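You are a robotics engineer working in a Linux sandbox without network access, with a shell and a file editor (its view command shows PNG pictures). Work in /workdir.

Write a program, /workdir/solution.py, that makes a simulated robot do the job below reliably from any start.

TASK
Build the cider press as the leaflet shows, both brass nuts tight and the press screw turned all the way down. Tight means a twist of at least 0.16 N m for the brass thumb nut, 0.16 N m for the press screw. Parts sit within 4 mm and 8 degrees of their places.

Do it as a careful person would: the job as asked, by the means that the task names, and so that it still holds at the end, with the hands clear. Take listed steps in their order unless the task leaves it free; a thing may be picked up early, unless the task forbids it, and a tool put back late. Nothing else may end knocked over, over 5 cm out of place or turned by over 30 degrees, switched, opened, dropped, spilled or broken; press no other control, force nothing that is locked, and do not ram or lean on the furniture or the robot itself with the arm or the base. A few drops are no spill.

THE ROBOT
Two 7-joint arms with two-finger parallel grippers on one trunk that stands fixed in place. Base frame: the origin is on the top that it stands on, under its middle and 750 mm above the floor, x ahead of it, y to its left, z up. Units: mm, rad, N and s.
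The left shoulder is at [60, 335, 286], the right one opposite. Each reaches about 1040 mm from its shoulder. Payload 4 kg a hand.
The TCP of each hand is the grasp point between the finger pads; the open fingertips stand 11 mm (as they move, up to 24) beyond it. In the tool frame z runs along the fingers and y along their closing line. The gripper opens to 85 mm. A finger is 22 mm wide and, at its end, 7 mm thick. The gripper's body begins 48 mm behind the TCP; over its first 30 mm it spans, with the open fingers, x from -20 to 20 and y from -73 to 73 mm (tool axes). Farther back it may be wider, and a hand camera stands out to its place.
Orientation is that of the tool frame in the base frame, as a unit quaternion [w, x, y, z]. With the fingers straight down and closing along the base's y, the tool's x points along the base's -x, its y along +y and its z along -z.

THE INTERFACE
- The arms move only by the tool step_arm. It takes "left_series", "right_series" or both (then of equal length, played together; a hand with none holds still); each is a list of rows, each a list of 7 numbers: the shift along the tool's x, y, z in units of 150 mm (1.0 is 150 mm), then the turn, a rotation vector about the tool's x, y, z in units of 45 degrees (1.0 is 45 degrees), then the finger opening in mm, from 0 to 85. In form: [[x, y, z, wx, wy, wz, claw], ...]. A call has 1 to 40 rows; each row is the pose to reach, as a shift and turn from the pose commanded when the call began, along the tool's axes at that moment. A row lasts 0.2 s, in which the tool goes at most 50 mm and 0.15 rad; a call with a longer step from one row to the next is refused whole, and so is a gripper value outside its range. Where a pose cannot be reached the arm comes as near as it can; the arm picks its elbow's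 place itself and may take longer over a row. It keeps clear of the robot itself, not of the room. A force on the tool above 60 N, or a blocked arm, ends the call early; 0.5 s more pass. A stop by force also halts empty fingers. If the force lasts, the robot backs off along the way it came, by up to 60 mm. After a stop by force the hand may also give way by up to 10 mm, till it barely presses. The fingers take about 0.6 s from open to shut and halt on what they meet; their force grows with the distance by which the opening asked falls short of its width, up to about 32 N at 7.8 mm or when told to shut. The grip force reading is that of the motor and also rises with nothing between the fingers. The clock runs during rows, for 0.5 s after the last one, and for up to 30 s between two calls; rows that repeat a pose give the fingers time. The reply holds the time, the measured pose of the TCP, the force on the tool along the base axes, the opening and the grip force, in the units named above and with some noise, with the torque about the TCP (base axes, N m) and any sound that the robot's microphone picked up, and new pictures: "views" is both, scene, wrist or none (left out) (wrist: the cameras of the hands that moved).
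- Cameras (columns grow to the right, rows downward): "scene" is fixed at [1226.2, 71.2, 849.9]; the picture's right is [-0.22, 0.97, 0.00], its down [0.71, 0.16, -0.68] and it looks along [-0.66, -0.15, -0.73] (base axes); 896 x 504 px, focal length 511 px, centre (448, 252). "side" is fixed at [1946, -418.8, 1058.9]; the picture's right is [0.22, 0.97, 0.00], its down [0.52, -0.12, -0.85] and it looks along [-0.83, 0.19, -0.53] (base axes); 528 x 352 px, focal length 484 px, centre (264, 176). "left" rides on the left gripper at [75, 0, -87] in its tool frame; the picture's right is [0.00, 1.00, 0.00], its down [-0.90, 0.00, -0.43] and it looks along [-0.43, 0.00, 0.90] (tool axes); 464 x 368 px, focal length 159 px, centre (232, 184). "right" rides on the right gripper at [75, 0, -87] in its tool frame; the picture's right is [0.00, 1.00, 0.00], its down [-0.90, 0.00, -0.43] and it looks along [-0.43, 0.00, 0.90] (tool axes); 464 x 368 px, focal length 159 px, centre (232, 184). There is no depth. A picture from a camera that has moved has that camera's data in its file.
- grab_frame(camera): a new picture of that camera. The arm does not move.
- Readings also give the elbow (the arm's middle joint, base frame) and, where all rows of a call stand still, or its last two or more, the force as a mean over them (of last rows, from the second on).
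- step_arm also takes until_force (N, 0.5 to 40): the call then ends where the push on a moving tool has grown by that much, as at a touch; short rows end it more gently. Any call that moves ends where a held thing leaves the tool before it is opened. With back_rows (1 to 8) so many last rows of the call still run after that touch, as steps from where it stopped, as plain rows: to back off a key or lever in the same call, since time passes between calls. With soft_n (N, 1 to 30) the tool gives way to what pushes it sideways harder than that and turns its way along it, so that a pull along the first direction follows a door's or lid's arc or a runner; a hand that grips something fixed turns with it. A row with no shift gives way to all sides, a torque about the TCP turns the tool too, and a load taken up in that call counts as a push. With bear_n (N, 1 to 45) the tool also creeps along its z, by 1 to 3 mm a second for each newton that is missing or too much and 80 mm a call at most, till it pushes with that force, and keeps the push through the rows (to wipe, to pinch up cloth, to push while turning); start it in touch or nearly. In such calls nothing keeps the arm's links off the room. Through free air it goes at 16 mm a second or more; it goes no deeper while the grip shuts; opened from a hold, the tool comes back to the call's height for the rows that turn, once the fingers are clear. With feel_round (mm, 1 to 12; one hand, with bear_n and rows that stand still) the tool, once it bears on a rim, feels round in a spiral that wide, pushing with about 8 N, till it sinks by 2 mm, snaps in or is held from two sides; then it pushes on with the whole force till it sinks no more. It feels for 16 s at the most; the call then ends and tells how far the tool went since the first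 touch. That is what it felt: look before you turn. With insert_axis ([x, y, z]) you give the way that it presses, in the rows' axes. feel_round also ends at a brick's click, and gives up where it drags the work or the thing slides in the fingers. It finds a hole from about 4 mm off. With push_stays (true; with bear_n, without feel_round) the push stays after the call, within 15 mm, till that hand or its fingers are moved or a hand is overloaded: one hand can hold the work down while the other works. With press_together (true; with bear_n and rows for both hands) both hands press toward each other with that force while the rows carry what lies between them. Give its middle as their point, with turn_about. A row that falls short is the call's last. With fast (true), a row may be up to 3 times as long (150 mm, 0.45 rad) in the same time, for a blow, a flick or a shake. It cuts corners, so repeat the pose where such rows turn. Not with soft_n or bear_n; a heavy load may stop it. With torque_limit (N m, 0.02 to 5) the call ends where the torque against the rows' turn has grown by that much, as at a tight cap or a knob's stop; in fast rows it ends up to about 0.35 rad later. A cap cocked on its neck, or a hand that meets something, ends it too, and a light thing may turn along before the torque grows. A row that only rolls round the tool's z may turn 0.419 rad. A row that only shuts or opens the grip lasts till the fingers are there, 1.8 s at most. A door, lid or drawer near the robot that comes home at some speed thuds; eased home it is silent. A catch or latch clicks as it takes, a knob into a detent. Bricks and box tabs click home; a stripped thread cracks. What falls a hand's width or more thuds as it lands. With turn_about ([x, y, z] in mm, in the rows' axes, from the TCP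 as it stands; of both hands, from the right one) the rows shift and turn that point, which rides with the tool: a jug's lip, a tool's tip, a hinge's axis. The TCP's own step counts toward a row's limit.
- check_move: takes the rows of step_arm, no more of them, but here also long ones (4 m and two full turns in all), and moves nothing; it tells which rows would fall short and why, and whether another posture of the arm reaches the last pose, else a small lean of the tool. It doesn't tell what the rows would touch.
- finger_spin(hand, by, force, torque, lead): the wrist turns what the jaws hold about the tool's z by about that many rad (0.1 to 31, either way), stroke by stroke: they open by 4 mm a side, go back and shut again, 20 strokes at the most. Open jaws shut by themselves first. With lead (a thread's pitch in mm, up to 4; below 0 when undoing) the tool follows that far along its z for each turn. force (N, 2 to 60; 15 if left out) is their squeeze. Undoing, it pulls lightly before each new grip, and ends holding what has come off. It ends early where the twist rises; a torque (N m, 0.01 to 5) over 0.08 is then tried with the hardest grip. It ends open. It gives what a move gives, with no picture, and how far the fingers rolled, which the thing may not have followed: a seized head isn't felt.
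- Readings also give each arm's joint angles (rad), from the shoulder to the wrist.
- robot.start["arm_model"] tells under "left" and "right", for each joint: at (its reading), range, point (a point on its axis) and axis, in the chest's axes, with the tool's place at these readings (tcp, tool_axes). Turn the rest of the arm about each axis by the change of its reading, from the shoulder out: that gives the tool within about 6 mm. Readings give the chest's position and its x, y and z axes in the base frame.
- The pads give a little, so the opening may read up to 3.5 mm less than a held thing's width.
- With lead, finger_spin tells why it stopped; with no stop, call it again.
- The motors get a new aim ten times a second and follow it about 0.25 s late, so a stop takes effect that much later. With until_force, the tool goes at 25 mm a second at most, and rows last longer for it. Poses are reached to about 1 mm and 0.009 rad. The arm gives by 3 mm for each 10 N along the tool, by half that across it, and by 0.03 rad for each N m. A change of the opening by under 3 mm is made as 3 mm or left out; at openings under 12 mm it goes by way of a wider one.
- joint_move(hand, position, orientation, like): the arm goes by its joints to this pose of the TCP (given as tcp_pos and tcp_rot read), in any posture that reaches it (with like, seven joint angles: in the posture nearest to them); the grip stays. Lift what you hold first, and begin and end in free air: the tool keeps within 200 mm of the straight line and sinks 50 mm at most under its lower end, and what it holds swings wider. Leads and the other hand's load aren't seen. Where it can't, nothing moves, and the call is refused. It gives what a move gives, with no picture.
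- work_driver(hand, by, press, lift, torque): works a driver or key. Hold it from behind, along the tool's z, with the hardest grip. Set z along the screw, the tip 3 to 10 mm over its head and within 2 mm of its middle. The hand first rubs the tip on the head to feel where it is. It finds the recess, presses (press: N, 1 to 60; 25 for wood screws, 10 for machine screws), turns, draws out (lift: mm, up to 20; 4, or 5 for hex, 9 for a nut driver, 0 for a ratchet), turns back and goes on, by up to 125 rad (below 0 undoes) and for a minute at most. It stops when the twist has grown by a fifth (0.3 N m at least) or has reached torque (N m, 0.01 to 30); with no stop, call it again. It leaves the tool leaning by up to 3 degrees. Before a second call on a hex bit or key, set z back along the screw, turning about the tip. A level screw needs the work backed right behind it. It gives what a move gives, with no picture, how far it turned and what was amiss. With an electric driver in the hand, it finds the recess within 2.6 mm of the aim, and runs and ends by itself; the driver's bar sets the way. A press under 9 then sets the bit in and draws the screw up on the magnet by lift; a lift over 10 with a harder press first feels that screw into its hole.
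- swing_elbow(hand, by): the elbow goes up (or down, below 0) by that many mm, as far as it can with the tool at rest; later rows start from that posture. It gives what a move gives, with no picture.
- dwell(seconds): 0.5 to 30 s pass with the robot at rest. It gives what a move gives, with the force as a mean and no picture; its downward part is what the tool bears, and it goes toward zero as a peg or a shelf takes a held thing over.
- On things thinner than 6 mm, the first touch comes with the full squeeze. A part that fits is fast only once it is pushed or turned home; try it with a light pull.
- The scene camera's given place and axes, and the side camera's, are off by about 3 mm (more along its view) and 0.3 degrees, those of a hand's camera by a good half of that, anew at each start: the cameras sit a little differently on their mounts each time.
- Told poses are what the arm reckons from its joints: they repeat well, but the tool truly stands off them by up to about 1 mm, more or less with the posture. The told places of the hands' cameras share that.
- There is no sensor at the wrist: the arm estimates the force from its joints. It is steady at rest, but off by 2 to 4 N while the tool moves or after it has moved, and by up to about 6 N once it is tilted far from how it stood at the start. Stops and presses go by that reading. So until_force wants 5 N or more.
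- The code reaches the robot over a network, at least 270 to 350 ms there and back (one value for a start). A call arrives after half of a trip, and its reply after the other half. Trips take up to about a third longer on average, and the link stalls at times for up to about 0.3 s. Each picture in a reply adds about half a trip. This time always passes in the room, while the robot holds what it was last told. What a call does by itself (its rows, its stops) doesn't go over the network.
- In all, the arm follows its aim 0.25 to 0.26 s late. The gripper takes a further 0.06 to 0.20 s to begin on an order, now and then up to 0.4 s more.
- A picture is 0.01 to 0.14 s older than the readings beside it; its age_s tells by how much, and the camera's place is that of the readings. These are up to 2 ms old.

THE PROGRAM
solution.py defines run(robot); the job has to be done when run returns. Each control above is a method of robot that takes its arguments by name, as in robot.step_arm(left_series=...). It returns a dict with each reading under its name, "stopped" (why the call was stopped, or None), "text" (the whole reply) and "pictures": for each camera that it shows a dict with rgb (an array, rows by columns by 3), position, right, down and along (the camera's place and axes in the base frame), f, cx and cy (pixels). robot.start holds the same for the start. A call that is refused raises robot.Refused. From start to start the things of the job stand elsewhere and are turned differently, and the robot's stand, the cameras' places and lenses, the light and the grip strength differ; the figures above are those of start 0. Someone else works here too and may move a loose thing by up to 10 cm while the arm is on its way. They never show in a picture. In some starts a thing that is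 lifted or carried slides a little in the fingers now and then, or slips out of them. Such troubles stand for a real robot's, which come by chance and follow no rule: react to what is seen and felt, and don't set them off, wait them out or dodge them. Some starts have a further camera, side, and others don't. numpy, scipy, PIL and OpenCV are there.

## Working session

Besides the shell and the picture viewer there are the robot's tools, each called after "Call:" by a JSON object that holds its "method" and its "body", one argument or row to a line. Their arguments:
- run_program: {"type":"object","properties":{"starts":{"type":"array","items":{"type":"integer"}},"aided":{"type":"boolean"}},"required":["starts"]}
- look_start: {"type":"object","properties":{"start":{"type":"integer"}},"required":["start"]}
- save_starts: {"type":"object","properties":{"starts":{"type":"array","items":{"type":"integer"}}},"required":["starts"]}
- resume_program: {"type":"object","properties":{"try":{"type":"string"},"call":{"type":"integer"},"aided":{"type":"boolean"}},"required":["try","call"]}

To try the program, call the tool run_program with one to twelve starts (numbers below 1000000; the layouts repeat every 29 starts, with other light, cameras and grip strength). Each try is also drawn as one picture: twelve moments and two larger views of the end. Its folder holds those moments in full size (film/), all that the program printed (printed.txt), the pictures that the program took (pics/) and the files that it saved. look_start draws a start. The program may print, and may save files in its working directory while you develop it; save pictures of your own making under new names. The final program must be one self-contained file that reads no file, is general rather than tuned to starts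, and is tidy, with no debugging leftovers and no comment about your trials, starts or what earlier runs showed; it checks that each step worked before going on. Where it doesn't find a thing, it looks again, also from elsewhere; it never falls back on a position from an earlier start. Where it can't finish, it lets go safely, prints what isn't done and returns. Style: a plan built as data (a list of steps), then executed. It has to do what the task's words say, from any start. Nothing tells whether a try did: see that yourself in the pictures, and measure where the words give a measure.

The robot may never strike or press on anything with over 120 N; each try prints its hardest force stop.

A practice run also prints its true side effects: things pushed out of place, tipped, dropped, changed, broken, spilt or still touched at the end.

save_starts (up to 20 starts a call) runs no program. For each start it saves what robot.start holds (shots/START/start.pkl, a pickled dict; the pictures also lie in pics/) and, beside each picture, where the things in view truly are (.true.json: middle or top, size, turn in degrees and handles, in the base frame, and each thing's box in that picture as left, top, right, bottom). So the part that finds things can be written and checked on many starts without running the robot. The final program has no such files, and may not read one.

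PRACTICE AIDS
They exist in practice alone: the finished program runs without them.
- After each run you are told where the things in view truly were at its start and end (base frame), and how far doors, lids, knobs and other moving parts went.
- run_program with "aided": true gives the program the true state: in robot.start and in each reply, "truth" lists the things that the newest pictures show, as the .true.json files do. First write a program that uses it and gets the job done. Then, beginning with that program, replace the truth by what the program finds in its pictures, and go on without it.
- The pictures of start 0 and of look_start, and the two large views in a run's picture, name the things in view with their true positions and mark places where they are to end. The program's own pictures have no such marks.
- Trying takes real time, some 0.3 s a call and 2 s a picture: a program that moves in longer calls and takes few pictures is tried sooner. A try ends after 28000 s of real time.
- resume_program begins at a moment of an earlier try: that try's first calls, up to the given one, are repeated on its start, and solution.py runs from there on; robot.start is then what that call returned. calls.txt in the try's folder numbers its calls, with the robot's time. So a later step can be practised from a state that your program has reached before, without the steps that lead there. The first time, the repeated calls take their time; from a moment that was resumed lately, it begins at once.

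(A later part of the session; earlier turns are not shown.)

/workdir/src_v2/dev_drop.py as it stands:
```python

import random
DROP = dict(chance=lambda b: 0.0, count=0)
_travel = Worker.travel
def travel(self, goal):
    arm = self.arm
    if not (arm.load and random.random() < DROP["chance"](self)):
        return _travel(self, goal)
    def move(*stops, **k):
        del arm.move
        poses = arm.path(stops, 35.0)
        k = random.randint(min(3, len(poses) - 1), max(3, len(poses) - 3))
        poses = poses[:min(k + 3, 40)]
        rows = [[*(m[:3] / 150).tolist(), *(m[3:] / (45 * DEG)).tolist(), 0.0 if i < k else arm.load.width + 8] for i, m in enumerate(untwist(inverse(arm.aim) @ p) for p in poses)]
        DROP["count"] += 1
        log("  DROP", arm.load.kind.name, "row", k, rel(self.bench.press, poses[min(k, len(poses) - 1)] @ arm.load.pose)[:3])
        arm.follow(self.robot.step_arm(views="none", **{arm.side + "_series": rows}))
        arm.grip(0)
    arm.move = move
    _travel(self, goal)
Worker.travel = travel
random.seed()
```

```bash
cd /workdir && cat src/dev_common.py src/dev_trace.py src/dev_drop.py src/dev_staves.py tmp/tv.py tmp/dv.py build.sh
```

```text
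import pickle, time
np.set_printoptions(precision=2, suppress=True, linewidth=200)
LOG = open("log.txt", "w", buffering=1)
import builtins, traceback
def log(*a): builtins.print(*a, file=LOG)
VF = open("views.pkl", "wb")
def keep(tag, v, **k):
    pickle.dump(dict(tag=tag, told=v.told, pose=v.pose, rgb=v.rgb, hand=v.hand, f=v.focal, **k), VF); VF.flush(); return v
def dump():
    import resource
    r = resource.getrusage(resource.RUSAGE_SELF); log("cpu %.0fs mem %.0f MB" % (r.ru_utime + r.ru_stime, r.ru_maxrss / 1024))
cv2.setNumThreads(1)
READINGS = ("time_s", "left_", "right_", "chest ")
class Proxy:
    def __init__(self, robot, first=0):
        self.r, self.n, self.Refused = robot, first, robot.Refused
        self.start = dict(robot.start)
        self.truth = self.start.get("truth")
    def __getattr__(self, name):
        def call(**k):
            out = getattr(self.r, name)(**k)
            self.n += 1
            if out.get("pictures"): self.truth = out.get("truth")
            extra = [l for l in out["text"].split("\n") if l and not l.startswith(READINGS) and "joints allow" not in l and "stops so far" not in l and "changed by as much" not in l and "hardest press" not in l and l != "taken" and "push on" not in l]
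            if extra: log("   #%d %s t=%s" % (self.n, name, out.get("time_s")), " | ".join(extra)[:420])
            return out
        return call
def rel(press, pose): return untwist(inverse(press) @ pose) * [1,1,1,1/DEG,1/DEG,1/DEG]
T0 = time.time()
CUR = {}
def desc(kind, pose):
    B = CUR["b"].bench
    c = carry(inverse(B.press) @ pose, kind.core); ax = (inverse(B.press) @ pose)[:3]
    return "%s(%.1f,%.1f,%.1f t%.0f a%.0f y%.1f)" % (kind.name, *c, np.arccos(np.clip(ax[2, 2], -1, 1)) / DEG, heading(ax[:, 2]) / DEG, heading(ax[:, 0]) / DEG)
def state():
    b = CUR["b"]; B = b.bench; L = b.arm.load
    ts = lambda l: [(t.kind.name, t.pose.copy()) for t in l]
    return dict(press=B.press, loose=ts(B.loose), seated=ts(B.seated), leaflet=B.leaflet.pose if B.leaflet else None, side=b.arm.side,
                load=(L.kind.name, L.pose, L.width, L.origin) if L else None, step=b.to_do[0].title if b.to_do else "", call=b.robot.n, truth=b.robot.truth,
                lost=ts(B.lost), mounts=[a.mount for a in b.arms], left=len(b.to_do))
def wrap(owner, name, after=None, before=None):
    get, put = (owner.__getitem__, owner.__setitem__) if isinstance(owner, dict) else (lambda n: getattr(owner, n), lambda n, f: setattr(owner, n, f))
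    old = get(name)
    def new(*a, **k):
        pre = before(*a, **k) if before else None
        t = time.time()
        out = old(*a, **k)
        if after: after(out, pre, time.time() - t, *a, **k)
        return out
    put(name, new)
import sys
G = globals()
def caller():
    f = sys._getframe(2)
    while f.f_code.co_name in ("new", "<lambda>", "<genexpr>", "<listcomp>", "look_at", "on_refine", "look", "best_of", "refit", "look_round", "on_locate", "on_share", "is_still_there"): f = f.f_back
    return f.f_code.co_name
wrap(Arm, "look", lambda v, p, t, arm, press: keep(caller(), v, **state()) if caller() not in ("calibrate", "place", "is_seated") or CUR.get("all") else None)
wrap(Worker, "room_views", lambda vs, p, t, w: [keep("room", v, **state()) for v in vs])
wrap(Worker, "calibrate", lambda o, p, t, w: log("FIT", w.arm.side, untwist(w.bench.press) * [1,1,1,1,1,1000], untwist(w.arm.mount) * [1,1,1,1000,1000,1000]))
def on_survey(o, p, t, w, *a):
    B = w.bench
    log("STOCK %.0fs" % t, sum(x.kind is STAVE for x in B.loose), " ".join(desc(x.kind, x.pose) for x in B.loose if B.rack_place(x.kind, x.pose) is None), "leaflet", bool(B.leaflet), "cloth", bool(B.cloth))
wrap(Worker, "survey", on_survey)
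SHARE = {}
def on_share(o, p, t, fit, *a): SHARE[fit.pose.tobytes()] = o
wrap(G, "credit", on_share)
def on_locate(f, p, t, kind, place, views, *a, **k):
    log("  locate", caller(), len(views), desc(kind, f.pose), "%.2f %.1fs" % (f.support, t))
wrap(G, "locate", on_locate)
def on_refine(f, p, t, kind, pose, views, *a, **k):
    c = caller()
    if c in ("take_hold", "see_load", "see_guide", "see_seated"):
        fr = CUR["b"].arm.pose if c in ("take_hold", "see_load") else CUR["b"].bench.press
        d = carry(f.pose, kind.core) - carry(pose, kind.core); r = untwist(f.pose @ inverse(pose))[3:] / DEG
        log("  %s %s sup %.2f d" % (c, kind.name, f.support), fr[:3, :3].T @ d, fr[:3, :3].T @ r, len(views))
wrap(G, "refine", on_refine)
def on_sieve(o, p, t, views, press, *a):
    if caller() == "see_guide": log("  sieve", rel(press, o[0])[[0, 1, 5]] if o else None)
wrap(G, "fit_sieve", on_sieve)
def on_plan(tr, p, t, thing, goals, *a, **k):
    if thing not in CUR["b"].bench.loose + CUR["b"].bench.seated: return
    if not tr: return log("  plan none %.1fs" % t, len(goals))
    pk, pl = thing.pose @ tr.grasp, tr.goal @ tr.grasp
    tip = carry(tr.grasp, (0, 0, fingertip(tr.width)))
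    log("  plan %s w%.0f tip" % (tr.arm.side, tr.width), tip, "lean %.0f/%.0f" % (angle_between(pk[:3, 2], -Z) / DEG, angle_between(pl[:3, 2], -Z) / DEG), "ease %.2f/%.2f" % (tr.arm.ease(pk), tr.arm.ease(pl)), "->", desc(thing.kind, tr.goal), "%.1fs" % t)
wrap(G, "plan_transfer", on_plan)
wrap(Builder, "take_hold", lambda o, p, t, b, *a: log("  width %.1f" % b.arm.width))
def on_feel(o, p, t, arm, stop, *a):
    log("  feel", "touch" if o else "free", rel(CUR["b"].bench.press, arm.pose @ arm.load.pose if arm.load else arm.pose)[:3], "left %.1f" % (arm.pose[2, 3] - stop[2, 3]), "F", arm.reply[arm.side + "_force"])
wrap(Arm, "feel", on_feel)
def on_follow(o, p, t, arm, reply, wanted=None):
    if wanted is not None:
        e = untwist(inverse(wanted) @ arm.pose)
        if np.abs(e[:3]).max() > 1.5 or np.abs(e[3:]).max() > .02: log("    off", e[:3], e[3:] * 1000, arm.joints)
wrap(Arm, "follow", on_follow)
for name in ("place", "tighten"):
    wrap(Builder, name, before=lambda b, step: log("== %s  #%d %.0fs" % (step.title, b.robot.n, time.time() - T0)))
wrap(G, "plan_drag", lambda o, p, t, thing, *a: log("  drag", o and (o[0].side, CUR["b"].bench.press[:3, :3].T @ o[2][:3, 3]), "%.0fs" % t))
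def before_cruise(arm, poses):
    P = np.array(poses); e = arm.ease(P); r = CUR["b"].bench.room(arm.body(P, max(arm.width, arm.opening), arm.load))
    if e.min() < min(e[0], 0) - 0.15 or r < 0.3: log("    route h%.0f ease %.2f room %.1f" % (P[:, 2, 3].max(), e.min(), r))
wrap(Arm, "cruise", before=before_cruise)
SAG = []
def before_lift(arm):
    p = arm.posture(arm.pose); sag = p.elbow[2] - arm.elbow[2]; B = CUR["b"].bench; gap = 999
    if B.leaflet: gap = distance_to(LEAFLET.solids, carry(inverse(B.leaflet.pose), np.r_[np.linspace(arm.shoulder, arm.elbow, 30), np.linspace(arm.elbow, p.wrist, 20)])).min()
    SAG.append((sag, gap, abs(arm.joints[4]), abs(arm.joints[5]), abs(arm.joints[6])))
    if sag > 70 or gap < 62: log("    sag %.0f gap %.0f" % (sag, gap), arm.joints)
wrap(Arm, "lift_elbow", before=before_lift)
_print = print
def print(*a): _print(*a); log("!!", *a)
def run(robot):
    robot = Proxy(robot)
    b = CUR["b"] = Builder(robot, make_plan())
    try:
        trial(b)
        print("Not done: " + "; ".join(step.title for step in b.to_do[:2]) if b.to_do else "The press is built.")
    except Exception as e:
        log(traceback.format_exc()); _print("CRASH", repr(e)[:200])
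    finally:
        S = np.array(SAG or [[0] * 5]); log("END #%d %.0fs" % (robot.n, time.time() - T0), "legs %d lifts %d" % (len(S), (S[:, 0] > 15).sum()), "max", S.max(0), "min", S.min(0)); dump()
def trial(b): b.build()

import random
DROP = dict(chance=lambda b, kind: 0.0, count=0, row=None, rows=(1, 26))
_pick_up, _play = Builder.pick_up, Arm.play
def pick_up(self, thing, transfer):
    DROP["row"] = random.randint(*DROP["rows"]) if random.random() < DROP["chance"](self, thing.kind) else None
    _pick_up(self, thing, transfer)
def play(arm, poses, views="none", **options):
    k = DROP["row"]
    if k is None or not arm.load or options.get("until_force") == 7 or len(poses) < 2: return _play(arm, poses, views, **options)
    if k >= len(poses):
        DROP["row"] -= len(poses); return _play(arm, poses, views, **options)
    DROP["row"] = None; DROP["count"] += 1
    poses = poses[:k + 3]
    rows = [[*(m[:3] / 150).tolist(), *(m[3:] / (45 * DEG)).tolist(), 0.0 if i < k else arm.load.width + 8] for i, m in enumerate(untwist(inverse(arm.aim) @ p) for p in poses)]
    log("  DROP", arm.load.kind.name, "row", k, rel(CUR["b"].bench.press, poses[min(k, len(poses) - 1)] @ arm.load.pose)[:3])
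    arm.follow(arm.robot.step_arm(views="none", **{arm.side + "_series": rows}))
    arm.grip(0)
Builder.pick_up, Arm.play = pick_up, play
random.seed()
def trial(b):
    n = len(b.to_do)
    DROP["chance"] = lambda b, kind: 0.3 * (DROP["count"] < 3)
    rest = b.to_do[12:]
    b.attempt("take stock", lambda: b.survey(b.wanted, b.get_bearings()))
    while len(b.to_do) > len(rest):
        if not b.carry_out(b.to_do[0]): break
        b.to_do.pop(0)
        if DROP["count"] >= 3 and all(b.bench.rack_place(t.kind, t.pose) is not None for t in b.bench.loose if t.kind is STAVE) and sum(t.kind is STAVE for t in b.bench.loose) == len(b.to_do) - len(rest): log("ALL RECOVERED"); break
    b.attempt("away", b.back_out, b.park)
# usage: tv.py RUN TAGREGEX STEPREGEX [half] : shows traced views with the believed things drawn
from dv import *
import re
KINDS={k.name:k for k in (STAVE,HOOP,PLUNGER,CAP,BEAM,NUT,SCREW)}
def bench_of(v):
    d=v.d; B=Bench(); B.press=d['press']
    B.loose=[Thing(KINDS[n],p) for n,p in d['loose']]; B.seated=[Thing(KINDS[n],p) for n,p in d['seated']]
    B.leaflet=Thing(LEAFLET,d['leaflet']) if d['leaflet'] is not None else None
    return B
def pick(run,tag,step):
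    return [v for v in views_of(run) if re.search(tag,v.tag) and re.search(step,v.d['step'])]
if __name__=='__main__':
    V=pick(*sys.argv[1:4]); ims=[]
    for v in V:
        im=np.clip(v.rgb,0,255).astype('u1')
        ims.append(Image.fromarray(im))
    cols=2 if len(ims)<=4 else 3 if len(ims)<=9 else 4 if len(ims)<=16 else 6
    w=1480//cols
    sheet([i.resize((w,int(i.height*w/i.width)),Image.LANCZOS) for i in ims],cols,'/workdir/tmp/a.png',["%s %s #%d"%(v.tag,v.d['step'][-12:],v.d['call']) for v in V])
import os,sys,pickle,json,time,glob; sys.path.insert(0,'/workdir/tmp')
for _f in sorted(glob.glob('/workdir/src/[1-9][0-9]_*.py')): exec(compile(open(_f).read(),_f,'exec'))
from ut import load, sheet
from PIL import Image, ImageDraw
np.set_printoptions(precision=2,suppress=True,linewidth=200)
def mk(d):
    t=d['told']; h,w=d['rgb'].shape[:2]
    v=View(dict(right=t[:3,0],down=t[:3,1],along=t[:3,2],position=t[:3,3],f=d['f'],cx=w/2,cy=h/2,rgb=d['rgb']),press=d.get('press'),hand=d['hand']); v.pose=d['pose']; v.tag=d.get('tag'); v.d=d; return v
def overlay(view,items,centre=None,half=None,size=300,screens=(),layer=None):
    # items: list of (kind,pose)
    pts=[view.project(carry(p,outline(s,p,view,screens).points)) for s,p in items]
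    allp=np.concatenate(pts) if pts else np.zeros((0,2))
    if centre is None: c=(allp.min(0)+allp.max(0))/2 if len(allp) else view.middle
    else: c=view.project(centre)
    if half is None: half=max(20,np.ptp(allp,axis=0).max()*.62) if len(allp) else 100
    k=size/2/half
    M=np.array([[k,0,size/2-k*c[0]],[0,k,size/2-k*c[1]]])
    src=view.rgb.astype('f4') if layer is None else np.dstack([view.layer(layer)*255]*3)
    im=np.clip(cv2.warpAffine(src,M,(size,size),flags=cv2.INTER_CUBIC),0,255).astype('u1')
    for i,P in enumerate(pts):
        for q in P*k+M[:,2]: cv2.circle(im,(int(q[0]*16),int(q[1]*16)),14,[(0,255,255),(255,0,255),(0,255,0),(0,80,255)][i%4],-1,cv2.LINE_AA,4)
    return im
def views_of(run):
    d=f'/workdir/runs/{run}'
    f=open((d if os.path.isdir(d) else sorted(glob.glob(d+'*'))[0])+'/views.pkl','rb'); out=[]
    while True:
        try: x=pickle.load(f)
        except Exception: break
        out+=x if isinstance(x,list) else [x]
    return [mk(v) for v in out]
def survey(run):
    V=views_of(run)
    B=Bench(); B.press=[v for v in V if 'press' in v.d][0].d['press']
    for v in V: v.press=B.press
    return B,[v for v in V if v.tag in('call','calr','sur')],[v for v in V if v.tag=='room'],V[0].d.get('truth')
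RUNS=[r.split('/')[-1] for r in sorted(glob.glob('/workdir/runs/01[67]_*'))]
def desc(B,f):
    c=carry(inverse(B.press)@f.pose,f.kind.core); ax=(inverse(B.press)@f.pose)[:3]
    return "%s(%.1f,%.1f,%.1f t%.0f a%.0f y%.1f)"%(f.kind.name,*c,np.arccos(np.clip(ax[2,2],-1,1))/DEG,heading(ax[:,2])/DEG,heading(ax[:,0])/DEG)
#!/bin/bash
cd /workdir; cat src/[1-9][0-9]_*.py $(for f in "$@"; do echo src/dev_$f.py; done) > solution.py; python -c "import ast;ast.parse(open('solution.py').read())"
```

```bash
cd /workdir && cut -c1-230 runs/025_start1/log.txt | grep -v "^    off" | tail -120
```

```text
  feel touch [ 33.62  37.78 114.7 ] left 93.7 F [-3.4, 0.9, 2.1]
  feel touch [ 34.27  38.   114.7 ] left 93.7 F [-1.7, 2.1, 1.7]
  feel touch [ 35.97  37.3  114.8 ] left 93.8 F [0.0, 1.7, 1.8]
  feel touch [ 36.47  35.96 114.8 ] left 93.8 F [-0.7, 2.2, 1.4]
!! set stave 3: the stave does not go in
  see_load stave sup 0.49 d [-0.82 -0.12 -0.  ] [ 0.   -0.04 -0.  ] 1
  see_load stave sup 0.49 d [-0.82 -0.12 -0.  ] [ 0.   -0.04 -0.  ] 1
  feel touch [-280.75  -80.67    8.8 ] left 5.8 F [-2.6, 2.0, 1.5]
  locate leads 4 stave(-23.4,81.6,35.1 t101 a3 y90.1) 0.16 11.7s
  locate leads 9 stave(36.6,37.2,85.9 t1 a-175 y44.1) 0.20 1.2s
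  locate leads 9 stave(-271.1,-15.7,103.7 t120 a49 y130.7) 0.06 0.9s
  locate leads 9 stave(-276.5,27.3,106.5 t79 a99 y-171.8) 0.07 0.7s
  locate leads 9 stave(-160.7,57.1,102.5 t84 a6 y2.5) 0.04 1.0s
  locate leads 9 stave(-281.0,-80.8,53.0 t0 a94 y-0.0) 0.18 1.4s
  locate look_closer 2 stave(37.8,37.0,86.4 t1 a131 y44.3) 0.32 0.8s
  locate look_closer 2 stave(-278.7,-76.7,106.7 t95 a91 y-179.4) 0.16 0.8s
  locate look_closer 2 stave(-253.3,48.1,108.8 t88 a12 y102.2) 0.07 0.7s
  locate look_closer 2 stave(-287.3,-21.5,110.6 t85 a92 y-178.4) 0.13 0.8s
  locate look_closer 2 stave(-147.1,46.2,66.5 t20 a126 y116.7) 0.06 0.8s
STOCK 210s 9 nut(297.5,-139.1,19.0 t0 a-163 y-85.2) nut(361.1,-127.9,19.0 t0 a-42 y154.0) cap(174.9,-119.8,17.0 t0 a142 y-116.2) screw(-174.6,-168.7,24.8 t91 a-96 y-4.2) plunger(-165.6,65.6,21.0 t0 a-100 y150.3) beam(264.1,-61.1,1
== set stave 3  #285 974s
  plan left w10 tip [-0.  0. 66.] lean 0/0 ease 1.00/1.00 -> stave(37.5,37.5,71.0 t0 a0 y45.0) 0.1s
  width 10.1
  DROP stave row 6 [ 37.48  37.48 153.17]
!! set stave 3: the stave slipped out of the fingers
   #294 step_arm t=705.3 heard: thud | stopped in row 4 (left hand): the held thing left the tool; the commanded pose is now the measured one
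  locate leads 4 stave(99.9,81.4,28.1 t108 a57 y-138.1) 0.57 13.6s
  locate leads 4 stave(33.9,34.6,86.4 t6 a-130 y42.9) 0.20 13.6s
  locate leads 9 stave(-355.9,-28.2,67.3 t3 a141 y-0.2) 0.11 1.2s
  locate leads 9 stave(-353.5,-83.5,73.4 t2 a-131 y-1.2) 0.11 0.5s
  locate leads 9 stave(35.0,35.5,88.0 t2 a-104 y47.0) 0.16 1.3s
  locate leads 9 stave(-328.9,-66.5,106.8 t110 a132 y-139.6) 0.26 0.4s
  locate leads 9 stave(-23.5,70.5,43.5 t91 a0 y89.6) 0.03 1.5s
  locate leads 9 stave(60.2,-14.8,84.2 t2 a-153 y-14.1) 0.05 1.1s
  locate look_closer 2 stave(-307.5,-50.8,54.3 t21 a-147 y-0.4) 0.13 0.9s
  locate look_closer 2 stave(-349.1,-29.8,35.8 t90 a90 y1.9) 0.18 0.6s
  locate look_closer 2 stave(-357.1,-98.6,107.0 t86 a90 y-179.6) 0.05 0.6s
  locate look_closer 2 stave(34.7,32.1,86.5 t7 a-116 y41.8) 0.24 0.7s
  locate look_closer 2 stave(44.5,-28.4,86.6 t4 a-113 y157.4) 0.13 0.7s
  locate look_closer 2 stave(-48.5,80.0,38.5 t118 a11 y98.8) 0.00 0.8s
STOCK 282s 9 stave(99.9,81.4,28.1 t108 a57 y-138.1) nut(297.5,-139.1,19.0 t0 a-163 y-85.2) nut(361.1,-127.9,19.0 t0 a-42 y154.0) cap(174.9,-119.8,17.0 t0 a142 y-116.2) screw(-174.6,-168.7,24.8 t91 a-96 y-4.2) plunger(-165.6,65.6,2
== set stave 3  #382 1297s
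  locate examine 2 stave(99.7,81.6,30.4 t108 a57 y-171.5) 0.63 0.7s
  plan none 10.7s 4
  plan left w22 tip [-2.87  0.   54.9 ] lean 57/54 ease 0.73/1.00 -> stave(-239.0,-80.0,53.0 t0 a0 y-180.0) 9.5s
  take_hold stave sup 0.55 d [ 0.83 -1.18  0.5 ] [-0.34 -0.14  0.24] 1
  width 22.7
  DROP stave row 7 [-145.41  -63.93  200.5 ]
   #397 step_arm t=986.9 heard: thud
!! set stave 3: the stave slipped out of the fingers
  locate leads 4 stave(-187.7,-35.8,14.0 t90 a48 y69.2) 0.61 10.4s
  locate leads 4 stave(34.1,35.1,83.4 t6 a-133 y39.8) 0.22 10.3s
  locate leads 4 stave(33.9,34.7,86.0 t6 a-135 y41.9) 0.20 11.1s
  locate leads 9 stave(33.1,50.2,70.4 t35 a-43 y81.9) 0.03 1.2s
  locate leads 9 stave(-185.3,80.0,66.0 t25 a-86 y124.7) 0.06 0.6s
  locate leads 9 stave(31.4,77.9,38.2 t78 a-2 y91.0) 0.12 1.5s
  locate leads 9 stave(5.1,77.4,39.2 t77 a-4 y90.2) 0.16 1.4s
  locate leads 9 stave(-132.0,86.8,34.2 t92 a169 y-101.3) 0.06 1.2s
  locate leads 9 stave(-284.4,-17.9,100.8 t89 a1 y-76.9) 0.05 0.9s
  locate look_closer 2 stave(-26.2,81.7,34.5 t92 a0 y89.7) 0.21 1.5s
  locate look_closer 2 stave(-191.4,74.6,64.6 t20 a-19 y2.9) 0.07 1.4s
  locate look_closer 2 stave(35.9,36.1,88.8 t5 a-27 y26.2) 0.11 0.7s
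  locate look_closer 2 stave(7.1,79.9,39.3 t79 a-4 y90.0) 0.05 0.8s
  locate look_closer 2 stave(-138.4,79.2,38.7 t89 a146 y-124.0) 0.12 0.7s
  locate look_closer 2 stave(-258.7,-26.6,109.2 t90 a171 y-98.8) 0.05 0.6s
STOCK 270s 9 stave(-187.7,-35.8,14.0 t90 a48 y69.2) nut(297.5,-139.1,19.0 t0 a-163 y-85.2) nut(361.1,-127.9,19.0 t0 a-42 y154.0) cap(174.9,-119.8,17.0 t0 a142 y-116.2) screw(-174.6,-168.7,24.8 t91 a-96 y-4.2) plunger(-165.6,65.6,2
== set stave 3  #493 1654s
  locate examine 2 stave(-188.2,-35.9,14.0 t90 a47 y-136.7) 0.59 1.1s
  plan none 0.5s 4
  plan none 0.3s 16
  plan none 0.0s 4
  plan none 0.0s 4
  plan none 0.0s 4
  plan none 0.0s 4
  drag None 1s
!! set stave 3: there is no way to take the stave
  locate leads 4 stave(-181.1,-41.7,30.6 t91 a47 y137.4) 0.10 11.0s
  locate leads 4 stave(34.0,35.0,83.9 t6 a-132 y39.8) 0.20 10.7s
  locate leads 4 stave(34.1,34.6,86.3 t6 a-131 y43.3) 0.22 11.1s
  locate leads 9 stave(-269.5,-22.4,74.8 t2 a-68 y0.5) 0.12 0.8s
  locate leads 9 stave(34.5,33.0,85.9 t6 a-139 y43.1) 0.21 0.9s
  locate leads 9 stave(62.6,-1.9,122.6 t92 a141 y-36.6) 0.05 0.7s
  locate leads 9 stave(-272.4,37.2,74.1 t2 a-30 y-6.3) 0.08 1.1s
  locate leads 9 stave(-77.4,-0.4,137.2 t1 a-73 y-1.4) 0.12 0.5s
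  locate look_closer 2 stave(34.1,34.7,85.7 t5 a-172 y41.7) 0.22 0.8s
  locate look_closer 2 stave(-282.1,-19.6,108.4 t89 a110 y-160.5) 0.04 0.6s
  locate look_closer 2 stave(-105.5,-22.7,73.8 t3 a-141 y6.8) 0.02 0.9s
  locate look_closer 2 stave(-279.5,39.6,100.3 t99 a0 y175.9) 0.04 0.6s
  locate look_closer 2 stave(46.9,-17.1,125.0 t90 a72 y162.3) 0.05 0.8s
STOCK 257s 9 nut(297.5,-139.1,19.0 t0 a-163 y-85.2) nut(361.1,-127.9,19.0 t0 a-42 y154.0) cap(174.9,-119.8,17.0 t0 a142 y-116.2) screw(-174.6,-168.7,24.8 t91 a-96 y-4.2) plunger(-165.6,65.6,21.0 t0 a-100 y150.3) beam(264.1,-61.1,1
== set stave 3  #596 1997s
  plan left w10 tip [-0.  0. 66.] lean 0/0 ease 1.00/1.00 -> stave(37.5,37.5,71.0 t0 a0 y45.0) 0.1s
  width 10.1
  see_load stave sup 0.54 d [-0.49 -0.07 -0.  ] [ 0.   -0.11 -0.  ] 1
  see_load stave sup 0.54 d [-0.48 -0.07 -0.  ] [ 0.   -0.12 -0.  ] 1
  sieve [-0.89  0.64  0.12]
  feel touch [ 36.5   37.51 115.1 ] left 94.1 F [-0.8, 2.7, 3.5]
  feel touch [ 36.7   37.88 115.2 ] left 94.2 F [-0.3, -0.3, 2.5]
  feel touch [ 35.72  38.4  114.8 ] left 93.8 F [-0.2, 2.0, 3.1]
  feel touch [ 37.76  38.63 114.9 ] left 93.9 F [-1.0, 1.3, 0.9]
  feel touch [ 35.37  38.05 115.  ] left 94.0 F [-1.0, 1.1, 0.8]
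  feel touch [ 37.02  39.08 114.9 ] left 93.9 F [-2.4, -1.4, 0.4]
  feel touch [ 36.38  36.88 114.8 ] left 93.8 F [-3.5, 1.3, 1.5]
  feel touch [ 38.35  37.3  114.8 ] left 93.8 F [-0.8, 0.1, 2.6]
  feel touch [ 38.71  37.52 114.9 ] left 93.9 F [-1.9, 2.2, 2.1]
  feel touch [ 38.    39.18 114.8 ] left 93.8 F [-0.6, 2.8, 1.1]
  feel touch [ 38.01  40.19 114.7 ] left 93.7 F [0.2, 1.2, 1.2]
  feel touch [ 35.96  40.68 114.9 ] left 93.9 F [-1.4, 2.5, 2.3]
  feel touch [ 35.06  39.72 114.7 ] left 93.7 F [-0.5, 3.2, 2.3]
  feel touch [ 33.83  38.54 115.1 ] left 94.1 F [-1.2, 1.5, 1.7]
  feel touch [ 34.77  36.89 114.8 ] left 93.8 F [-2.1, 1.6, 2.0]
  feel touch [ 35.19  36.2  114.8 ] left 93.8 F [-0.6, 0.8, 5.0]
  feel touch [ 36.97  36.4  114.8 ] left 93.8 F [-1.3, 1.9, 2.8]
!! set stave 3: the stave does not go in
  see_load stave sup 0.49 d [-0.39  0.03  0.  ] [-0.    0.01  0.  ] 1
  see_load stave sup 0.49 d [-0.4   0.03  0.  ] [-0.    0.01  0.  ] 1
  feel touch [-280.99  -19.26    9.  ] left 6.0 F [-1.1, 0.6, 1.9]
!! Not done: set stave 3; set stave 4
END #649 2163s legs 335 lifts 16 max [ 31.88 999.     0.89   1.74   2.17] min [-4.36 90.22  0.    0.55  0.  ]
cpu 354s mem 363 MB
```

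```bash
cd /workdir && cut -c1-200 runs/025_start1/log.txt | grep -v "^    off" | grep -v "feel touch\|locate leads 9\|look_closer" | head -50
```

```text
FIT left [483.95  81.63   0.     0.     0.   786.21] [-0.11  0.08  3.14 -1.53  3.1   2.12]
FIT right [484.74  81.55   0.     0.     0.   784.16] [-1.62  1.18 -0.09  3.27 -2.4   0.18]
  locate leads 17 hoop(263.9,52.7,17.0 t0 a-21 y0.1) 0.59 12.0s
  locate leads 17 beam(264.1,-61.1,18.0 t0 a-14 y0.2) 0.62 11.2s
  locate leads 17 plunger(-165.6,65.6,21.0 t0 a-100 y150.3) 0.51 14.5s
  locate leads 17 screw(-174.6,-168.7,24.8 t91 a-96 y-4.2) 0.46 7.1s
  locate leads 17 nut(173.7,-118.7,19.0 t0 a146 y-85.4) 0.41 1.9s
  locate leads 17 cap(174.9,-119.8,17.0 t0 a142 y-116.2) 0.64 1.8s
  locate leads 17 nut(361.1,-127.9,19.0 t0 a-42 y154.0) 0.60 1.7s
  locate leads 17 cap(361.8,-128.7,17.0 t0 a51 y0.0) 0.47 1.5s
  locate leads 17 nut(297.5,-139.1,19.0 t0 a-163 y-85.2) 0.59 1.7s
  locate leads 17 cap(297.6,-139.2,17.0 t0 a-77 y-30.4) 0.40 1.4s
STOCK 174s 12 nut(297.5,-139.1,19.0 t0 a-163 y-85.2) nut(361.1,-127.9,19.0 t0 a-42 y154.0) cap(174.9,-119.8,17.0 t0 a142 y-116.2) screw(-174.6,-168.7,24.8 t91 a-96 y-4.2) plunger(-165.6,65.6,21.0 t0 a
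== set stave 1  #66 248s
  plan left w10 tip [-0.   -1.17 60.71] lean 10/10 ease 1.00/0.99 -> stave(51.2,13.7,71.0 t0 a0 y15.0) 0.6s
  width 10.1
  see_load stave sup 0.64 d [-0.31  0.04 -0.05] [ 0.   -0.63  0.  ] 1
  see_load stave sup 0.65 d [-0.31  0.04 -0.05] [ 0.   -0.64  0.  ] 1
  sieve [-1.11  0.79  0.04]
  see_seated stave sup 0.54 d [-0.88 -0.38 -0.  ] [ 0.04 -0.1   0.19] 1
== set stave 2  #80 324s
  plan left w10 tip [-0.   -1.33 60.71] lean 10/10 ease 1.00/1.00 -> stave(51.2,-13.7,71.0 t0 a0 y-15.0) 0.8s
  width 10.1
  see_load stave sup 0.39 d [-0.44 -0.23  0.  ] [ 0.01 -0.15 -0.  ] 1
  see_load stave sup 0.39 d [-0.44 -0.23  0.  ] [ 0.01 -0.15 -0.  ] 1
  sieve [-0.78  0.39  0.11]
  see_seated stave sup 0.61 d [-0.54 -0.67 -0.  ] [0.11 0.1  0.14] 1
== set stave 3  #93 378s
  plan left w10 tip [-0.  0. 66.] lean 0/0 ease 1.00/1.00 -> stave(37.5,37.5,71.0 t0 a0 y45.0) 0.2s
  width 10.1
  DROP stave row 3 [ 37.48  37.48 125.  ]
!! set stave 3: the stave slipped out of the fingers
  locate leads 4 stave(35.5,37.4,84.0 t2 a15 y32.6) 0.15 10.9s
STOCK 177s 9 nut(297.5,-139.1,19.0 t0 a-163 y-85.2) nut(361.1,-127.9,19.0 t0 a-42 y154.0) cap(174.9,-119.8,17.0 t0 a142 y-116.2) screw(-174.6,-168.7,24.8 t91 a-96 y-4.2) plunger(-165.6,65.6,21.0 t0 a-
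== set stave 3  #164 589s
  plan left w10 tip [-0.  0. 66.] lean 0/0 ease 1.00/1.00 -> stave(37.5,37.5,71.0 t0 a0 y45.0) 0.1s
  width 10.1
  see_load stave sup 0.60 d [ 0.15 -0.28  0.  ] [ 0.01  0.08 -0.  ] 1
  see_load stave sup 0.59 d [ 0.16 -0.28  0.  ] [ 0.01  0.09 -0.  ] 1
  sieve [-0.72  0.69  0.23]
!! set stave 3: the stave does not go in
  see_load stave sup 0.49 d [-0.82 -0.12 -0.  ] [ 0.   -0.04 -0.  ] 1
  see_load stave sup 0.49 d [-0.82 -0.12 -0.  ] [ 0.   -0.04 -0.  ] 1
  locate leads 4 stave(-23.4,81.6,35.1 t101 a3 y90.1) 0.16 11.7s
STOCK 210s 9 nut(297.5,-139.1,19.0 t0 a-163 y-85.2) nut(361.1,-127.9,19.0 t0 a-42 y154.0) cap(174.9,-119.8,17.0 t0 a142 y-116.2) screw(-174.6,-168.7,24.8 t91 a-96 y-4.2) plunger(-165.6,65.6,21.0 t0 a-
== set stave 3  #285 974s
  plan left w10 tip [-0.  0. 66.] lean 0/0 ease 1.00/1.00 -> stave(37.5,37.5,71.0 t0 a0 y45.0) 0.1s
  width 10.1
  DROP stave row 6 [ 37.48  37.48 153.17]
!! set stave 3: the stave slipped out of the fingers
```

```bash
cd /workdir && cut -c1-200 runs/025_start3/log.txt | grep -v "^    off" | grep -v "locate leads [5-9]\|locate leads 1[0-9]" | head -150
```

```text
FIT left [449.1   46.2    0.     0.     0.   785.31] [-1.59  0.38 -0.19 -3.32 -0.55  1.06]
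FIT right [448.75  46.01   0.     0.     0.   788.5 ] [-1.55  0.46 -4.16 -4.02 -2.73 -2.39]
STOCK 174s 12 nut(260.0,-120.5,19.0 t0 a-112 y-84.5) cap(213.0,-151.9,17.0 t0 a-66 y6.9) nut(416.0,-19.5,10.0 t0 a11 y-85.1) screw(-183.7,-115.3,34.3 t91 a-78 y12.5) plunger(-165.4,65.3,21.0 t0 a-44 y
== set stave 1  #60 249s
  plan left w10 tip [-0.   -1.17 60.71] lean 10/10 ease 1.00/0.88 -> stave(51.2,13.7,71.0 t0 a0 y15.0) 1.3s
  width 10.1
  see_load stave sup 0.65 d [ 0.17 -0.05 -0.02] [ 0.   -0.27  0.  ] 1
  see_load stave sup 0.65 d [ 0.16 -0.05 -0.02] [ 0.   -0.27  0.  ] 1
  sieve [ 0.27  0.12 -0.14]
  feel touch [52.05 13.37 27.46] left 6.5 F [1.1, -2.8, -0.6]
  see_seated stave sup 0.52 d [ 0.27 -0.26 -0.  ] [ 0.03  0.02 -0.06] 1
== set stave 2  #74 325s
  plan left w10 tip [-0.   -1.33 60.71] lean 10/10 ease 1.00/1.00 -> stave(51.2,-13.7,71.0 t0 a0 y-15.0) 0.8s
  width 10.1
  see_load stave sup 0.39 d [-0.86 -0.32  0.  ] [ 0.01 -0.05 -0.  ] 1
  see_load stave sup 0.39 d [-0.85 -0.32  0.  ] [ 0.01 -0.04 -0.  ] 1
  sieve [ 0.29  0.05 -0.13]
  feel touch [ 51.59 -13.64  27.34] left 6.3 F [-0.8, -0.4, -1.1]
  see_seated stave sup 0.64 d [ 0.23 -0.13 -0.  ] [0.06 0.17 1.51] 1
== set stave 3  #87 376s
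  plan left w10 tip [-0.  0. 66.] lean 0/0 ease 1.00/1.00 -> stave(37.5,37.5,71.0 t0 a0 y45.0) 0.1s
  width 10.1
  DROP stave row 3 [-238.98   40.1   170.  ]
   #93 step_arm t=240.0 heard: thud
!! set stave 3: the stave slipped out of the fingers
  locate leads 4 stave(-239.1,-17.9,20.0 t90 a90 y179.7) 0.45 12.8s
  locate look_closer 2 stave(-238.5,-17.7,20.0 t90 a89 y179.5) 0.45 1.1s
STOCK 111s 10 stave(-238.5,-17.7,20.0 t90 a89 y179.5) nut(260.0,-120.5,19.0 t0 a-112 y-84.5) cap(213.0,-151.9,17.0 t0 a-66 y6.9) nut(416.0,-19.5,10.0 t0 a11 y-85.1) screw(-183.7,-115.3,34.3 t91 a-78 y
== set stave 3  #133 513s
  locate examine 2 stave(-239.0,-18.2,20.0 t90 a89 y179.3) 0.33 0.7s
  plan none 1.4s 4
  plan none 0.6s 12
  plan none 3.5s 4
  plan none 3.1s 4
  plan none 3.1s 4
  plan none 3.1s 4
  plan none 2.0s 4
  plan none 2.0s 4
  drag ('left', array([ 1.22, 94.99,  0.  ])) 18s
  feel touch [-238.75  -18.25   54.9 ] left 5.1 F [0.6, -0.1, 0.1]
  locate examine 2 stave(-239.0,60.6,20.0 t90 a89 y179.3) 0.30 1.0s
!! set stave 3: the stave is no longer where it was
  locate leads 4 stave(-238.8,60.3,20.0 t90 a90 y179.6) 0.55 13.0s
  locate look_closer 2 stave(-238.8,60.4,20.0 t90 a90 y179.6) 0.41 0.8s
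STOCK 119s 10 stave(-238.8,60.4,20.0 t90 a90 y179.6) nut(260.0,-120.5,19.0 t0 a-112 y-84.5) cap(213.0,-151.9,17.0 t0 a-66 y6.9) nut(416.0,-19.5,10.0 t0 a11 y-85.1) screw(-183.7,-115.3,34.3 t91 a-78 y1
== set stave 3  #196 789s
  locate examine 2 stave(-238.9,61.0,20.0 t90 a89 y179.4) 0.63 1.1s
  plan none 1.8s 4
  plan none 0.7s 12
  plan right w10 tip [-0.   -3.65 76.63] lean 15/15 ease 0.81/1.00 -> stave(120.0,-85.0,20.0 t90 a-135 y-45.0) 0.3s
    route h340 ease -0.16 room 20.0
  take_hold stave sup 0.64 d [-1.   -0.52  0.27] [ 0.23 -0.    0.86] 1
  width 10.1
  see_load stave sup 0.41 d [-0.01  0.07  0.02] [-0.    0.04 -0.  ] 1
  see_load stave sup 0.42 d [-0.02  0.07  0.02] [-0.    0.04 -0.  ] 1
  feel touch [150.56 -53.4   20.07] left 5.8 F [-3.0, -0.7, 1.2]
  locate examine 2 stave(119.3,-85.2,20.0 t90 a45 y135.2) 0.55 1.2s
  plan right w10 tip [ 0.   -4.   12.47] lean 30/60 ease 1.00/0.72 -> stave(37.5,37.5,71.0 t180 a-45 y-135.0) 0.5s
  take_hold stave sup 0.59 d [1.51 0.12 0.87] [ 0.08 -0.   -0.15] 1
  width 10.1
  DROP stave row 4 [ 65.74 -43.62 289.55]
   #238 step_arm t=635.2 heard: thud
!! set stave 3: the stave slipped out of the fingers
  locate leads 4 stave(134.2,-76.3,14.0 t90 a67 y43.6) 0.40 14.2s
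  locate look_closer 2 stave(134.3,-76.1,14.0 t90 a67 y46.8) 0.53 0.9s
STOCK 138s 10 stave(134.3,-76.1,14.0 t90 a67 y46.8) nut(260.0,-120.5,19.0 t0 a-112 y-84.5) cap(213.0,-151.9,17.0 t0 a-66 y6.9) nut(416.0,-19.5,10.0 t0 a11 y-85.1) screw(-183.7,-115.3,34.3 t91 a-78 y12
== set stave 3  #283 1125s
  locate examine 2 stave(134.6,-74.8,14.0 t90 a67 y-156.4) 0.66 1.1s
  plan none 2.1s 4
  plan right w22 tip [-4.83 -0.   13.93] lean 50/40 ease 0.87/1.00 -> stave(-239.0,-80.0,53.0 t180 a-90 y-180.0) 0.8s
  take_hold stave sup 0.56 d [-0.65  0.36 -0.77] [ 0.14  0.   -0.11] 1
  width 22.1
  DROP stave row 3 [-101.28  -96.58  206.63]
   #300 step_arm t=785.5 heard: thud
!! set stave 3: the stave slipped out of the fingers
  locate leads 4 stave(-153.6,-25.5,14.0 t90 a27 y72.6) 0.60 11.2s
STOCK 119s 10 stave(-153.6,-25.5,14.0 t90 a27 y72.6) nut(260.0,-120.5,19.0 t0 a-112 y-84.5) cap(213.0,-151.9,17.0 t0 a-66 y6.9) nut(416.0,-19.5,10.0 t0 a11 y-85.1) screw(-183.7,-115.3,34.3 t91 a-78 y1
== set stave 3  #341 1314s
  locate examine 2 stave(-153.6,-25.5,14.0 t90 a27 y-165.9) 0.56 1.0s
  plan none 0.8s 4
  plan none 0.8s 12
  plan none 0.0s 4
  plan none 0.0s 4
  plan none 0.0s 4
  plan none 0.0s 4
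  plan none 0.0s 4
  plan none 0.0s 4
  drag ('left', array([-31.1 , -16.06,   0.  ])) 1s
  feel touch [-154.13  -25.09   42.8 ] left 5.0 F [1.1, -0.4, 2.6]
  locate examine 2 stave(-178.3,-39.1,14.0 t90 a27 y-110.7) 0.59 0.9s
  plan none 0.4s 4
  plan none 0.3s 12
  plan none 0.0s 4
  plan none 0.0s 4
  plan none 0.0s 4
  plan none 0.0s 4
  plan none 0.0s 4
  plan none 0.0s 4
  drag ('left', array([10.78, 33.3 ,  0.  ])) 1s
  feel touch [-178.85  -38.94   42.9 ] left 5.1 F [-0.4, -1.7, -0.5]
  locate examine 2 stave(-169.1,-9.9,14.0 t90 a28 y57.4) 0.62 0.8s
  plan none 0.4s 4
  plan none 0.4s 12
  plan none 0.0s 4
  plan none 0.0s 4
  plan none 0.0s 4
  plan none 0.0s 4
  plan none 0.0s 4
  plan none 0.0s 4
  drag ('left', array([-10.09, -33.51,   0.  ])) 1s
  feel touch [-169.21   -9.63   42.7 ] left 4.9 F [0.3, -0.8, 0.5]
  locate examine 2 stave(-177.0,-35.4,14.0 t90 a28 y139.1) 0.58 2.0s
  plan none 0.6s 4
  plan none 0.5s 12
  plan none 0.0s 4
  plan none 0.0s 4
  plan none 0.0s 4
  plan none 0.0s 4
  plan none 0.0s 4
  plan none 0.0s 4
  drag ('left', array([10.18, 33.49,  0.  ])) 1s
  feel touch [-176.72  -35.7    43.  ] left 5.2 F [1.4, 0.1, 0.9]
  locate examine 2 stave(-168.1,-6.1,14.0 t90 a29 y84.3) 0.52 1.4s
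  plan none 0.4s 4
  plan none 0.4s 12
  plan none 0.0s 4
  plan none 0.0s 4
  plan none 0.0s 4
  plan none 0.0s 4
  plan none 0.0s 4
  plan none 0.0s 4
  drag ('left', array([ -9.82, -33.59,   0.  ])) 1s
  feel touch [-168.28   -5.46   42.8 ] left 5.0 F [0.1, -0.2, 0.1]
!! set stave 3: the stave could not be stood upright
STOCK 43s 10 stave(-177.9,-39.7,14.0 t90 a29 y84.3) nut(260.0,-120.5,19.0 t0 a-112 y-84.5) cap(213.0,-151.9,17.0 t0 a-66 y6.9) nut(416.0,-19.5,10.0 t0 a11 y-85.1) screw(-183.7,-115.3,34.3 t91 a-78 y12
== set stave 3  #424 1832s
  locate examine 2 stave(-176.0,-34.0,14.0 t90 a29 y79.6) 0.58 1.0s
  plan none 0.5s 4
  plan none 0.4s 12
  plan none 0.0s 4
  plan none 0.0s 4
  plan none 0.0s 4
  plan none 0.0s 4
  plan none 0.0s 4
  plan none 0.0s 4
  drag ('left', array([ 9.91, 33.57,  0.  ])) 1s
  feel touch [-176.22  -34.5    42.9 ] left 5.1 F [0.5, -1.4, 0.1]
  locate examine 2 stave(-167.0,-4.6,14.0 t90 a29 y18.0) 0.50 1.0s
  plan none 0.4s 4
  plan none 0.4s 12
```

```bash
cd /workdir && cut -c1-200 runs/025_start5/log.txt | grep -v "^    off" | grep -v "locate leads [5-9]\|locate leads 1[0-9]\|plan none 0.0" | tail -n +20 | awk '/feel touch/{n++; if(n>3 && prev) next; prev=1; print; next} {n=0; prev=0; print}' | grep -v "see_seated\|sieve" | tail -110
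```

```text
  width 10.0
  see_load stave sup 0.54 d [ 0.25  0.15 -0.  ] [-0.    0.06  0.  ] 1
  see_load stave sup 0.54 d [ 0.25  0.15 -0.  ] [-0.    0.06  0.  ] 1
  feel touch [ 15.1  -50.66  26.9 ] left 5.9 F [1.0, -1.0, 0.2]
== set stave 7  #194 771s
  plan left w10 tip [-0.  0. 66.] lean 0/0 ease 0.87/1.00 -> stave(-13.7,51.2,71.0 t0 a0 y-75.0) 0.1s
  width 10.0
  see_load stave sup 0.48 d [-0.14 -0.1  -0.  ] [ 0.    0.15 -0.  ] 1
  see_load stave sup 0.48 d [-0.15 -0.1  -0.  ] [ 0.    0.16 -0.  ] 1
  feel touch [-13.74  51.6   26.8 ] left 5.8 F [-1.1, -0.6, 0.0]
== set stave 8  #207 826s
  plan left w10 tip [-0.  0. 66.] lean 0/0 ease 1.00/1.00 -> stave(-13.7,-51.2,71.0 t0 a0 y75.0) 0.2s
  width 10.0
  see_load stave sup 0.54 d [ 0.49  0.16 -0.  ] [-0.   -0.16  0.  ] 1
  see_load stave sup 0.54 d [ 0.49  0.16 -0.  ] [-0.   -0.16  0.  ] 1
  feel touch [-12.45 -50.64  27.1 ] left 6.1 F [-0.4, -0.2, 0.8]
== set stave 9  #220 879s
  plan left w10 tip [-0.   -1.17 60.71] lean 10/10 ease 1.00/1.00 -> stave(-51.2,13.7,71.0 t0 a0 y-15.0) 0.3s
  width 10.0
  see_load stave sup 0.66 d [0.1  0.07 0.04] [-0.    0.53 -0.  ] 1
  see_load stave sup 0.66 d [0.1  0.07 0.04] [-0.    0.53 -0.  ] 1
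  feel touch [-50.39  13.79  26.95] left 6.0 F [-0.6, -0.9, -0.4]
== set stave 10  #233 935s
  plan right w10 tip [-0.    1.66 62.56] lean 20/20 ease 0.88/1.00 -> stave(-51.2,-13.7,71.0 t0 a0 y15.0) 0.9s
  width 10.0
  DROP stave row 6 [-51.19 -13.72 125.  ]
   #242 step_arm t=627.7 heard: thud
!! set stave 10: the stave slipped out of the fingers
  locate leads 4 stave(-25.2,82.8,20.0 t90 a-0 y89.8) 0.23 14.2s
  locate look_closer 2 stave(-14.8,73.0,73.7 t12 a-88 y90.5) 0.21 0.8s
  locate look_closer 2 stave(-54.0,-13.7,85.9 t1 a-52 y33.7) 0.27 0.9s
  locate look_closer 2 stave(25.6,83.3,20.0 t90 a0 y90.5) 0.18 1.2s
  locate look_closer 2 stave(-142.2,77.4,67.0 t21 a-131 y25.8) 0.11 1.1s
  locate look_closer 2 stave(-188.4,55.1,66.8 t22 a31 y31.1) 0.08 1.3s
  locate look_closer 2 stave(-145.3,34.6,65.6 t2 a-111 y57.7) 0.09 0.8s
STOCK 261s 2 nut(35.7,-163.7,15.3 t55 a-87 y1.8) nut(326.3,-133.8,19.0 t0 a2 y90.0) cap(179.9,-163.8,13.8 t24 a-93 y-149.8) screw(-204.5,-123.8,33.6 t91 a94 y-174.0) plunger(-165.0,65.4,21.0 t0 a-84 y
== set stave 10  #315 1239s
  plan left w10 tip [-0.    1.17 60.71] lean 10/10 ease 0.66/1.00 -> stave(-51.2,-13.7,71.0 t0 a0 y15.0) 0.6s
  width 10.0
  DROP stave row 7 [-247.55    8.98  216.  ]
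   #321 step_arm t=826.7 heard: thud
!! set stave 10: the stave slipped out of the fingers
  locate leads 4 stave(-150.8,-1.7,14.0 t90 a6 y26.9) 0.61 10.3s
  locate leads 4 stave(17.1,82.8,20.0 t90 a-0 y89.9) 0.23 10.2s
  locate look_closer 2 stave(-3.8,74.4,67.3 t13 a-114 y89.6) 0.14 1.0s
  locate look_closer 2 stave(-53.7,-15.4,85.6 t2 a-145 y30.4) 0.24 0.7s
  locate look_closer 2 stave(-157.1,88.7,63.5 t21 a-91 y81.8) 0.11 0.6s
  locate look_closer 2 stave(-159.4,91.7,65.7 t24 a-45 y90.3) 0.14 0.6s
   #391 step_arm t=1002.7 left hand out of reach, approached as far as the arm can: row 8 (row 8: the arm would meet the robot's body; short by 7.0 mm and 0.105 rad)
!! set stave 10: the left arm fell short of its pose
   #392 step_arm t=1004.1 left hand out of reach, approached as far as the arm can: row 2 (row 2: the arm would meet the other arm; short by 7.0 mm and 0.0 rad)
  locate leads 4 stave(-150.2,-2.3,24.9 t86 a5 y-17.0) 0.20 13.7s
  locate leads 4 stave(13.3,82.9,20.0 t90 a0 y90.1) 0.18 10.7s
  locate look_closer 2 stave(-49.5,-13.1,84.7 t3 a-1 y13.4) 0.25 0.8s
  locate look_closer 2 stave(-360.2,24.7,101.7 t50 a92 y-174.5) 0.05 1.1s
  locate look_closer 2 stave(-141.2,78.5,63.4 t18 a-130 y27.2) 0.14 1.6s
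  locate look_closer 2 stave(33.9,34.7,126.7 t86 a141 y-129.4) 0.07 0.9s
  locate look_closer 2 stave(-199.2,71.4,65.0 t1 a23 y92.0) 0.10 0.7s
STOCK 234s 2 stave(-150.8,-1.7,14.0 t90 a6 y26.9) nut(35.7,-163.7,15.3 t55 a-87 y1.8) nut(326.3,-133.8,19.0 t0 a2 y90.0) cap(179.9,-163.8,13.8 t24 a-93 y-149.8) screw(-204.5,-123.8,33.6 t91 a94 y-174.
== set stave 10  #476 1753s
  locate examine 2 stave(-150.4,-1.7,14.0 t90 a6 y68.9) 0.47 1.0s
  plan none 0.6s 4
  plan none 0.6s 16
  drag ('left', array([-34.82,  -3.5 ,   0.  ])) 0s
  feel touch [-150.26   -1.57   43.  ] left 5.2 F [-0.7, -0.1, -0.4]
  locate examine 2 stave(-180.8,-5.7,14.0 t90 a6 y154.7) 0.45 0.9s
  plan none 0.8s 4
  plan left w22 tip [-2.87 -0.   33.1 ] lean 36/54 ease 1.00/0.92 -> stave(-281.0,-80.0,53.0 t180 a-90 y180.0) 0.8s
  take_hold stave sup 0.40 d [ 0.91  1.35 -0.66] [0.43 0.   0.6 ] 1
  width 22.0
  see_load stave sup 0.40 d [ 1.39 -0.06 -0.01] [ 0.   -0.05  0.  ] 1
  see_load stave sup 0.40 d [ 1.4  -0.06 -0.01] [ 0.   -0.05  0.  ] 1
  feel touch [-281.39  -79.97   98.99] left 8.0 F [-1.0, -0.2, -0.1]
  plan right w10 tip [ 0.    1.17 27.29] lean 10/10 ease 0.86/1.00 -> stave(-51.2,-13.7,71.0 t180 a-75 y-165.0) 0.7s
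  width 10.0
  see_load stave sup 0.49 d [0.03 0.17 0.  ] [-0.01 -0.    0.  ] 1
  see_load stave sup 0.49 d [ 0.03  0.17 -0.  ] [-0.01  0.    0.  ] 1
  feel touch [-50.79 -13.69 203.2 ] left 94.2 F [0.7, -0.4, 3.1]
  feel touch [-50.08 -15.1  203.19] left 94.2 F [1.3, -0.4, 1.7]
  feel touch [-52.36 -12.85 203.09] left 94.1 F [1.9, -1.0, 1.3]
!! set stave 10: the stave does not go in
  see_load stave sup 0.66 d [-0.34 -0.01 -0.01] [ 0.   0.1 -0. ] 1
  see_load stave sup 0.66 d [-0.35 -0.01 -0.01] [ 0.   0.1 -0. ] 1
  feel touch [-280.59  -79.42   97.19] left 6.2 F [0.7, -0.3, 0.7]
  locate leads 4 stave(-134.9,80.6,33.7 t90 a145 y45.8) 0.04 10.5s
  locate leads 4 stave(-9.4,83.0,20.0 t90 a-0 y89.8) 0.22 10.4s
STOCK 138s 3 stave(-50.7,-13.5,82.0 t0 a-165 y14.5) nut(35.7,-163.7,15.3 t55 a-87 y1.8) nut(326.3,-133.8,19.0 t0 a2 y90.0) cap(179.9,-163.8,13.8 t24 a-93 y-149.8) screw(-204.5,-123.8,33.6 t91 a94 y-17
== set stave 10  #607 2211s
  locate examine 2 stave(-50.7,-13.0,80.8 t1 a-52 y15.2) 0.32 0.7s
  plan left w10 tip [-0.   -1.33 60.71] lean 11/10 ease 1.00/1.00 -> stave(-51.2,-13.7,71.0 t0 a0 y15.0) 0.3s
  take_hold stave sup 0.64 d [ 0.02 -0.59 -0.01] [ 0.51 -0.02  2.62] 1
  width 10.0
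  see_load stave sup 0.48 d [-0.03  0.31  0.  ] [-0.01 -0.03  0.  ] 1
  see_load stave sup 0.48 d [-0.03  0.31  0.  ] [-0.01 -0.03  0.  ] 1
  feel touch [-50.86 -12.82  36.72] left 15.7 F [-1.0, 1.3, 0.1]
  feel touch [-50.5  -13.43  36.77] left 15.7 F [-2.7, 1.7, -0.6]
  feel touch [-50.16 -13.44  36.68] left 15.7 F [-1.7, 0.4, -1.3]
!! set stave 10: the stave does not go in
  see_load stave sup 0.53 d [ 0.89 -0.26 -0.02] [ 0.01  0.53 -0.  ] 1
  see_load stave sup 0.53 d [ 0.89 -0.26 -0.02] [ 0.01  0.53 -0.  ] 1
  feel touch [-50.64 -12.77  50.68] left 19.9 F [0.6, 0.0, -0.1]
  feel touch [-49.84 -12.56  50.63] left 19.8 F [0.2, -0.5, 0.2]
  feel touch [-50.73 -12.2   50.8 ] left 20.0 F [0.4, 1.1, 0.4]
STOCK 44s 3 stave(-50.2,-12.9,80.8 t1 a-55 y12.5) nut(35.7,-163.7,15.3 t55 a-87 y1.8) nut(326.3,-133.8,19.0 t0 a2 y90.0) cap(179.9,-163.8,13.8 t24 a-93 y-149.8) screw(-204.5,-123.8,33.6 t91 a94 y-174.
== set stave 10  #717 2643s
  locate examine 2 stave(-51.0,-12.1,85.3 t3 a-54 y13.4) 0.29 0.6s
!! set stave 10: the stave is no longer where it was
!! Not done: set stave 10; set stave 11
END #728 2675s legs 327 lifts 9 max [ 50.01 999.     0.72   1.77   2.11] min [-6.28 89.63  0.    0.68  0.01]
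cpu 344s mem 330 MB
```

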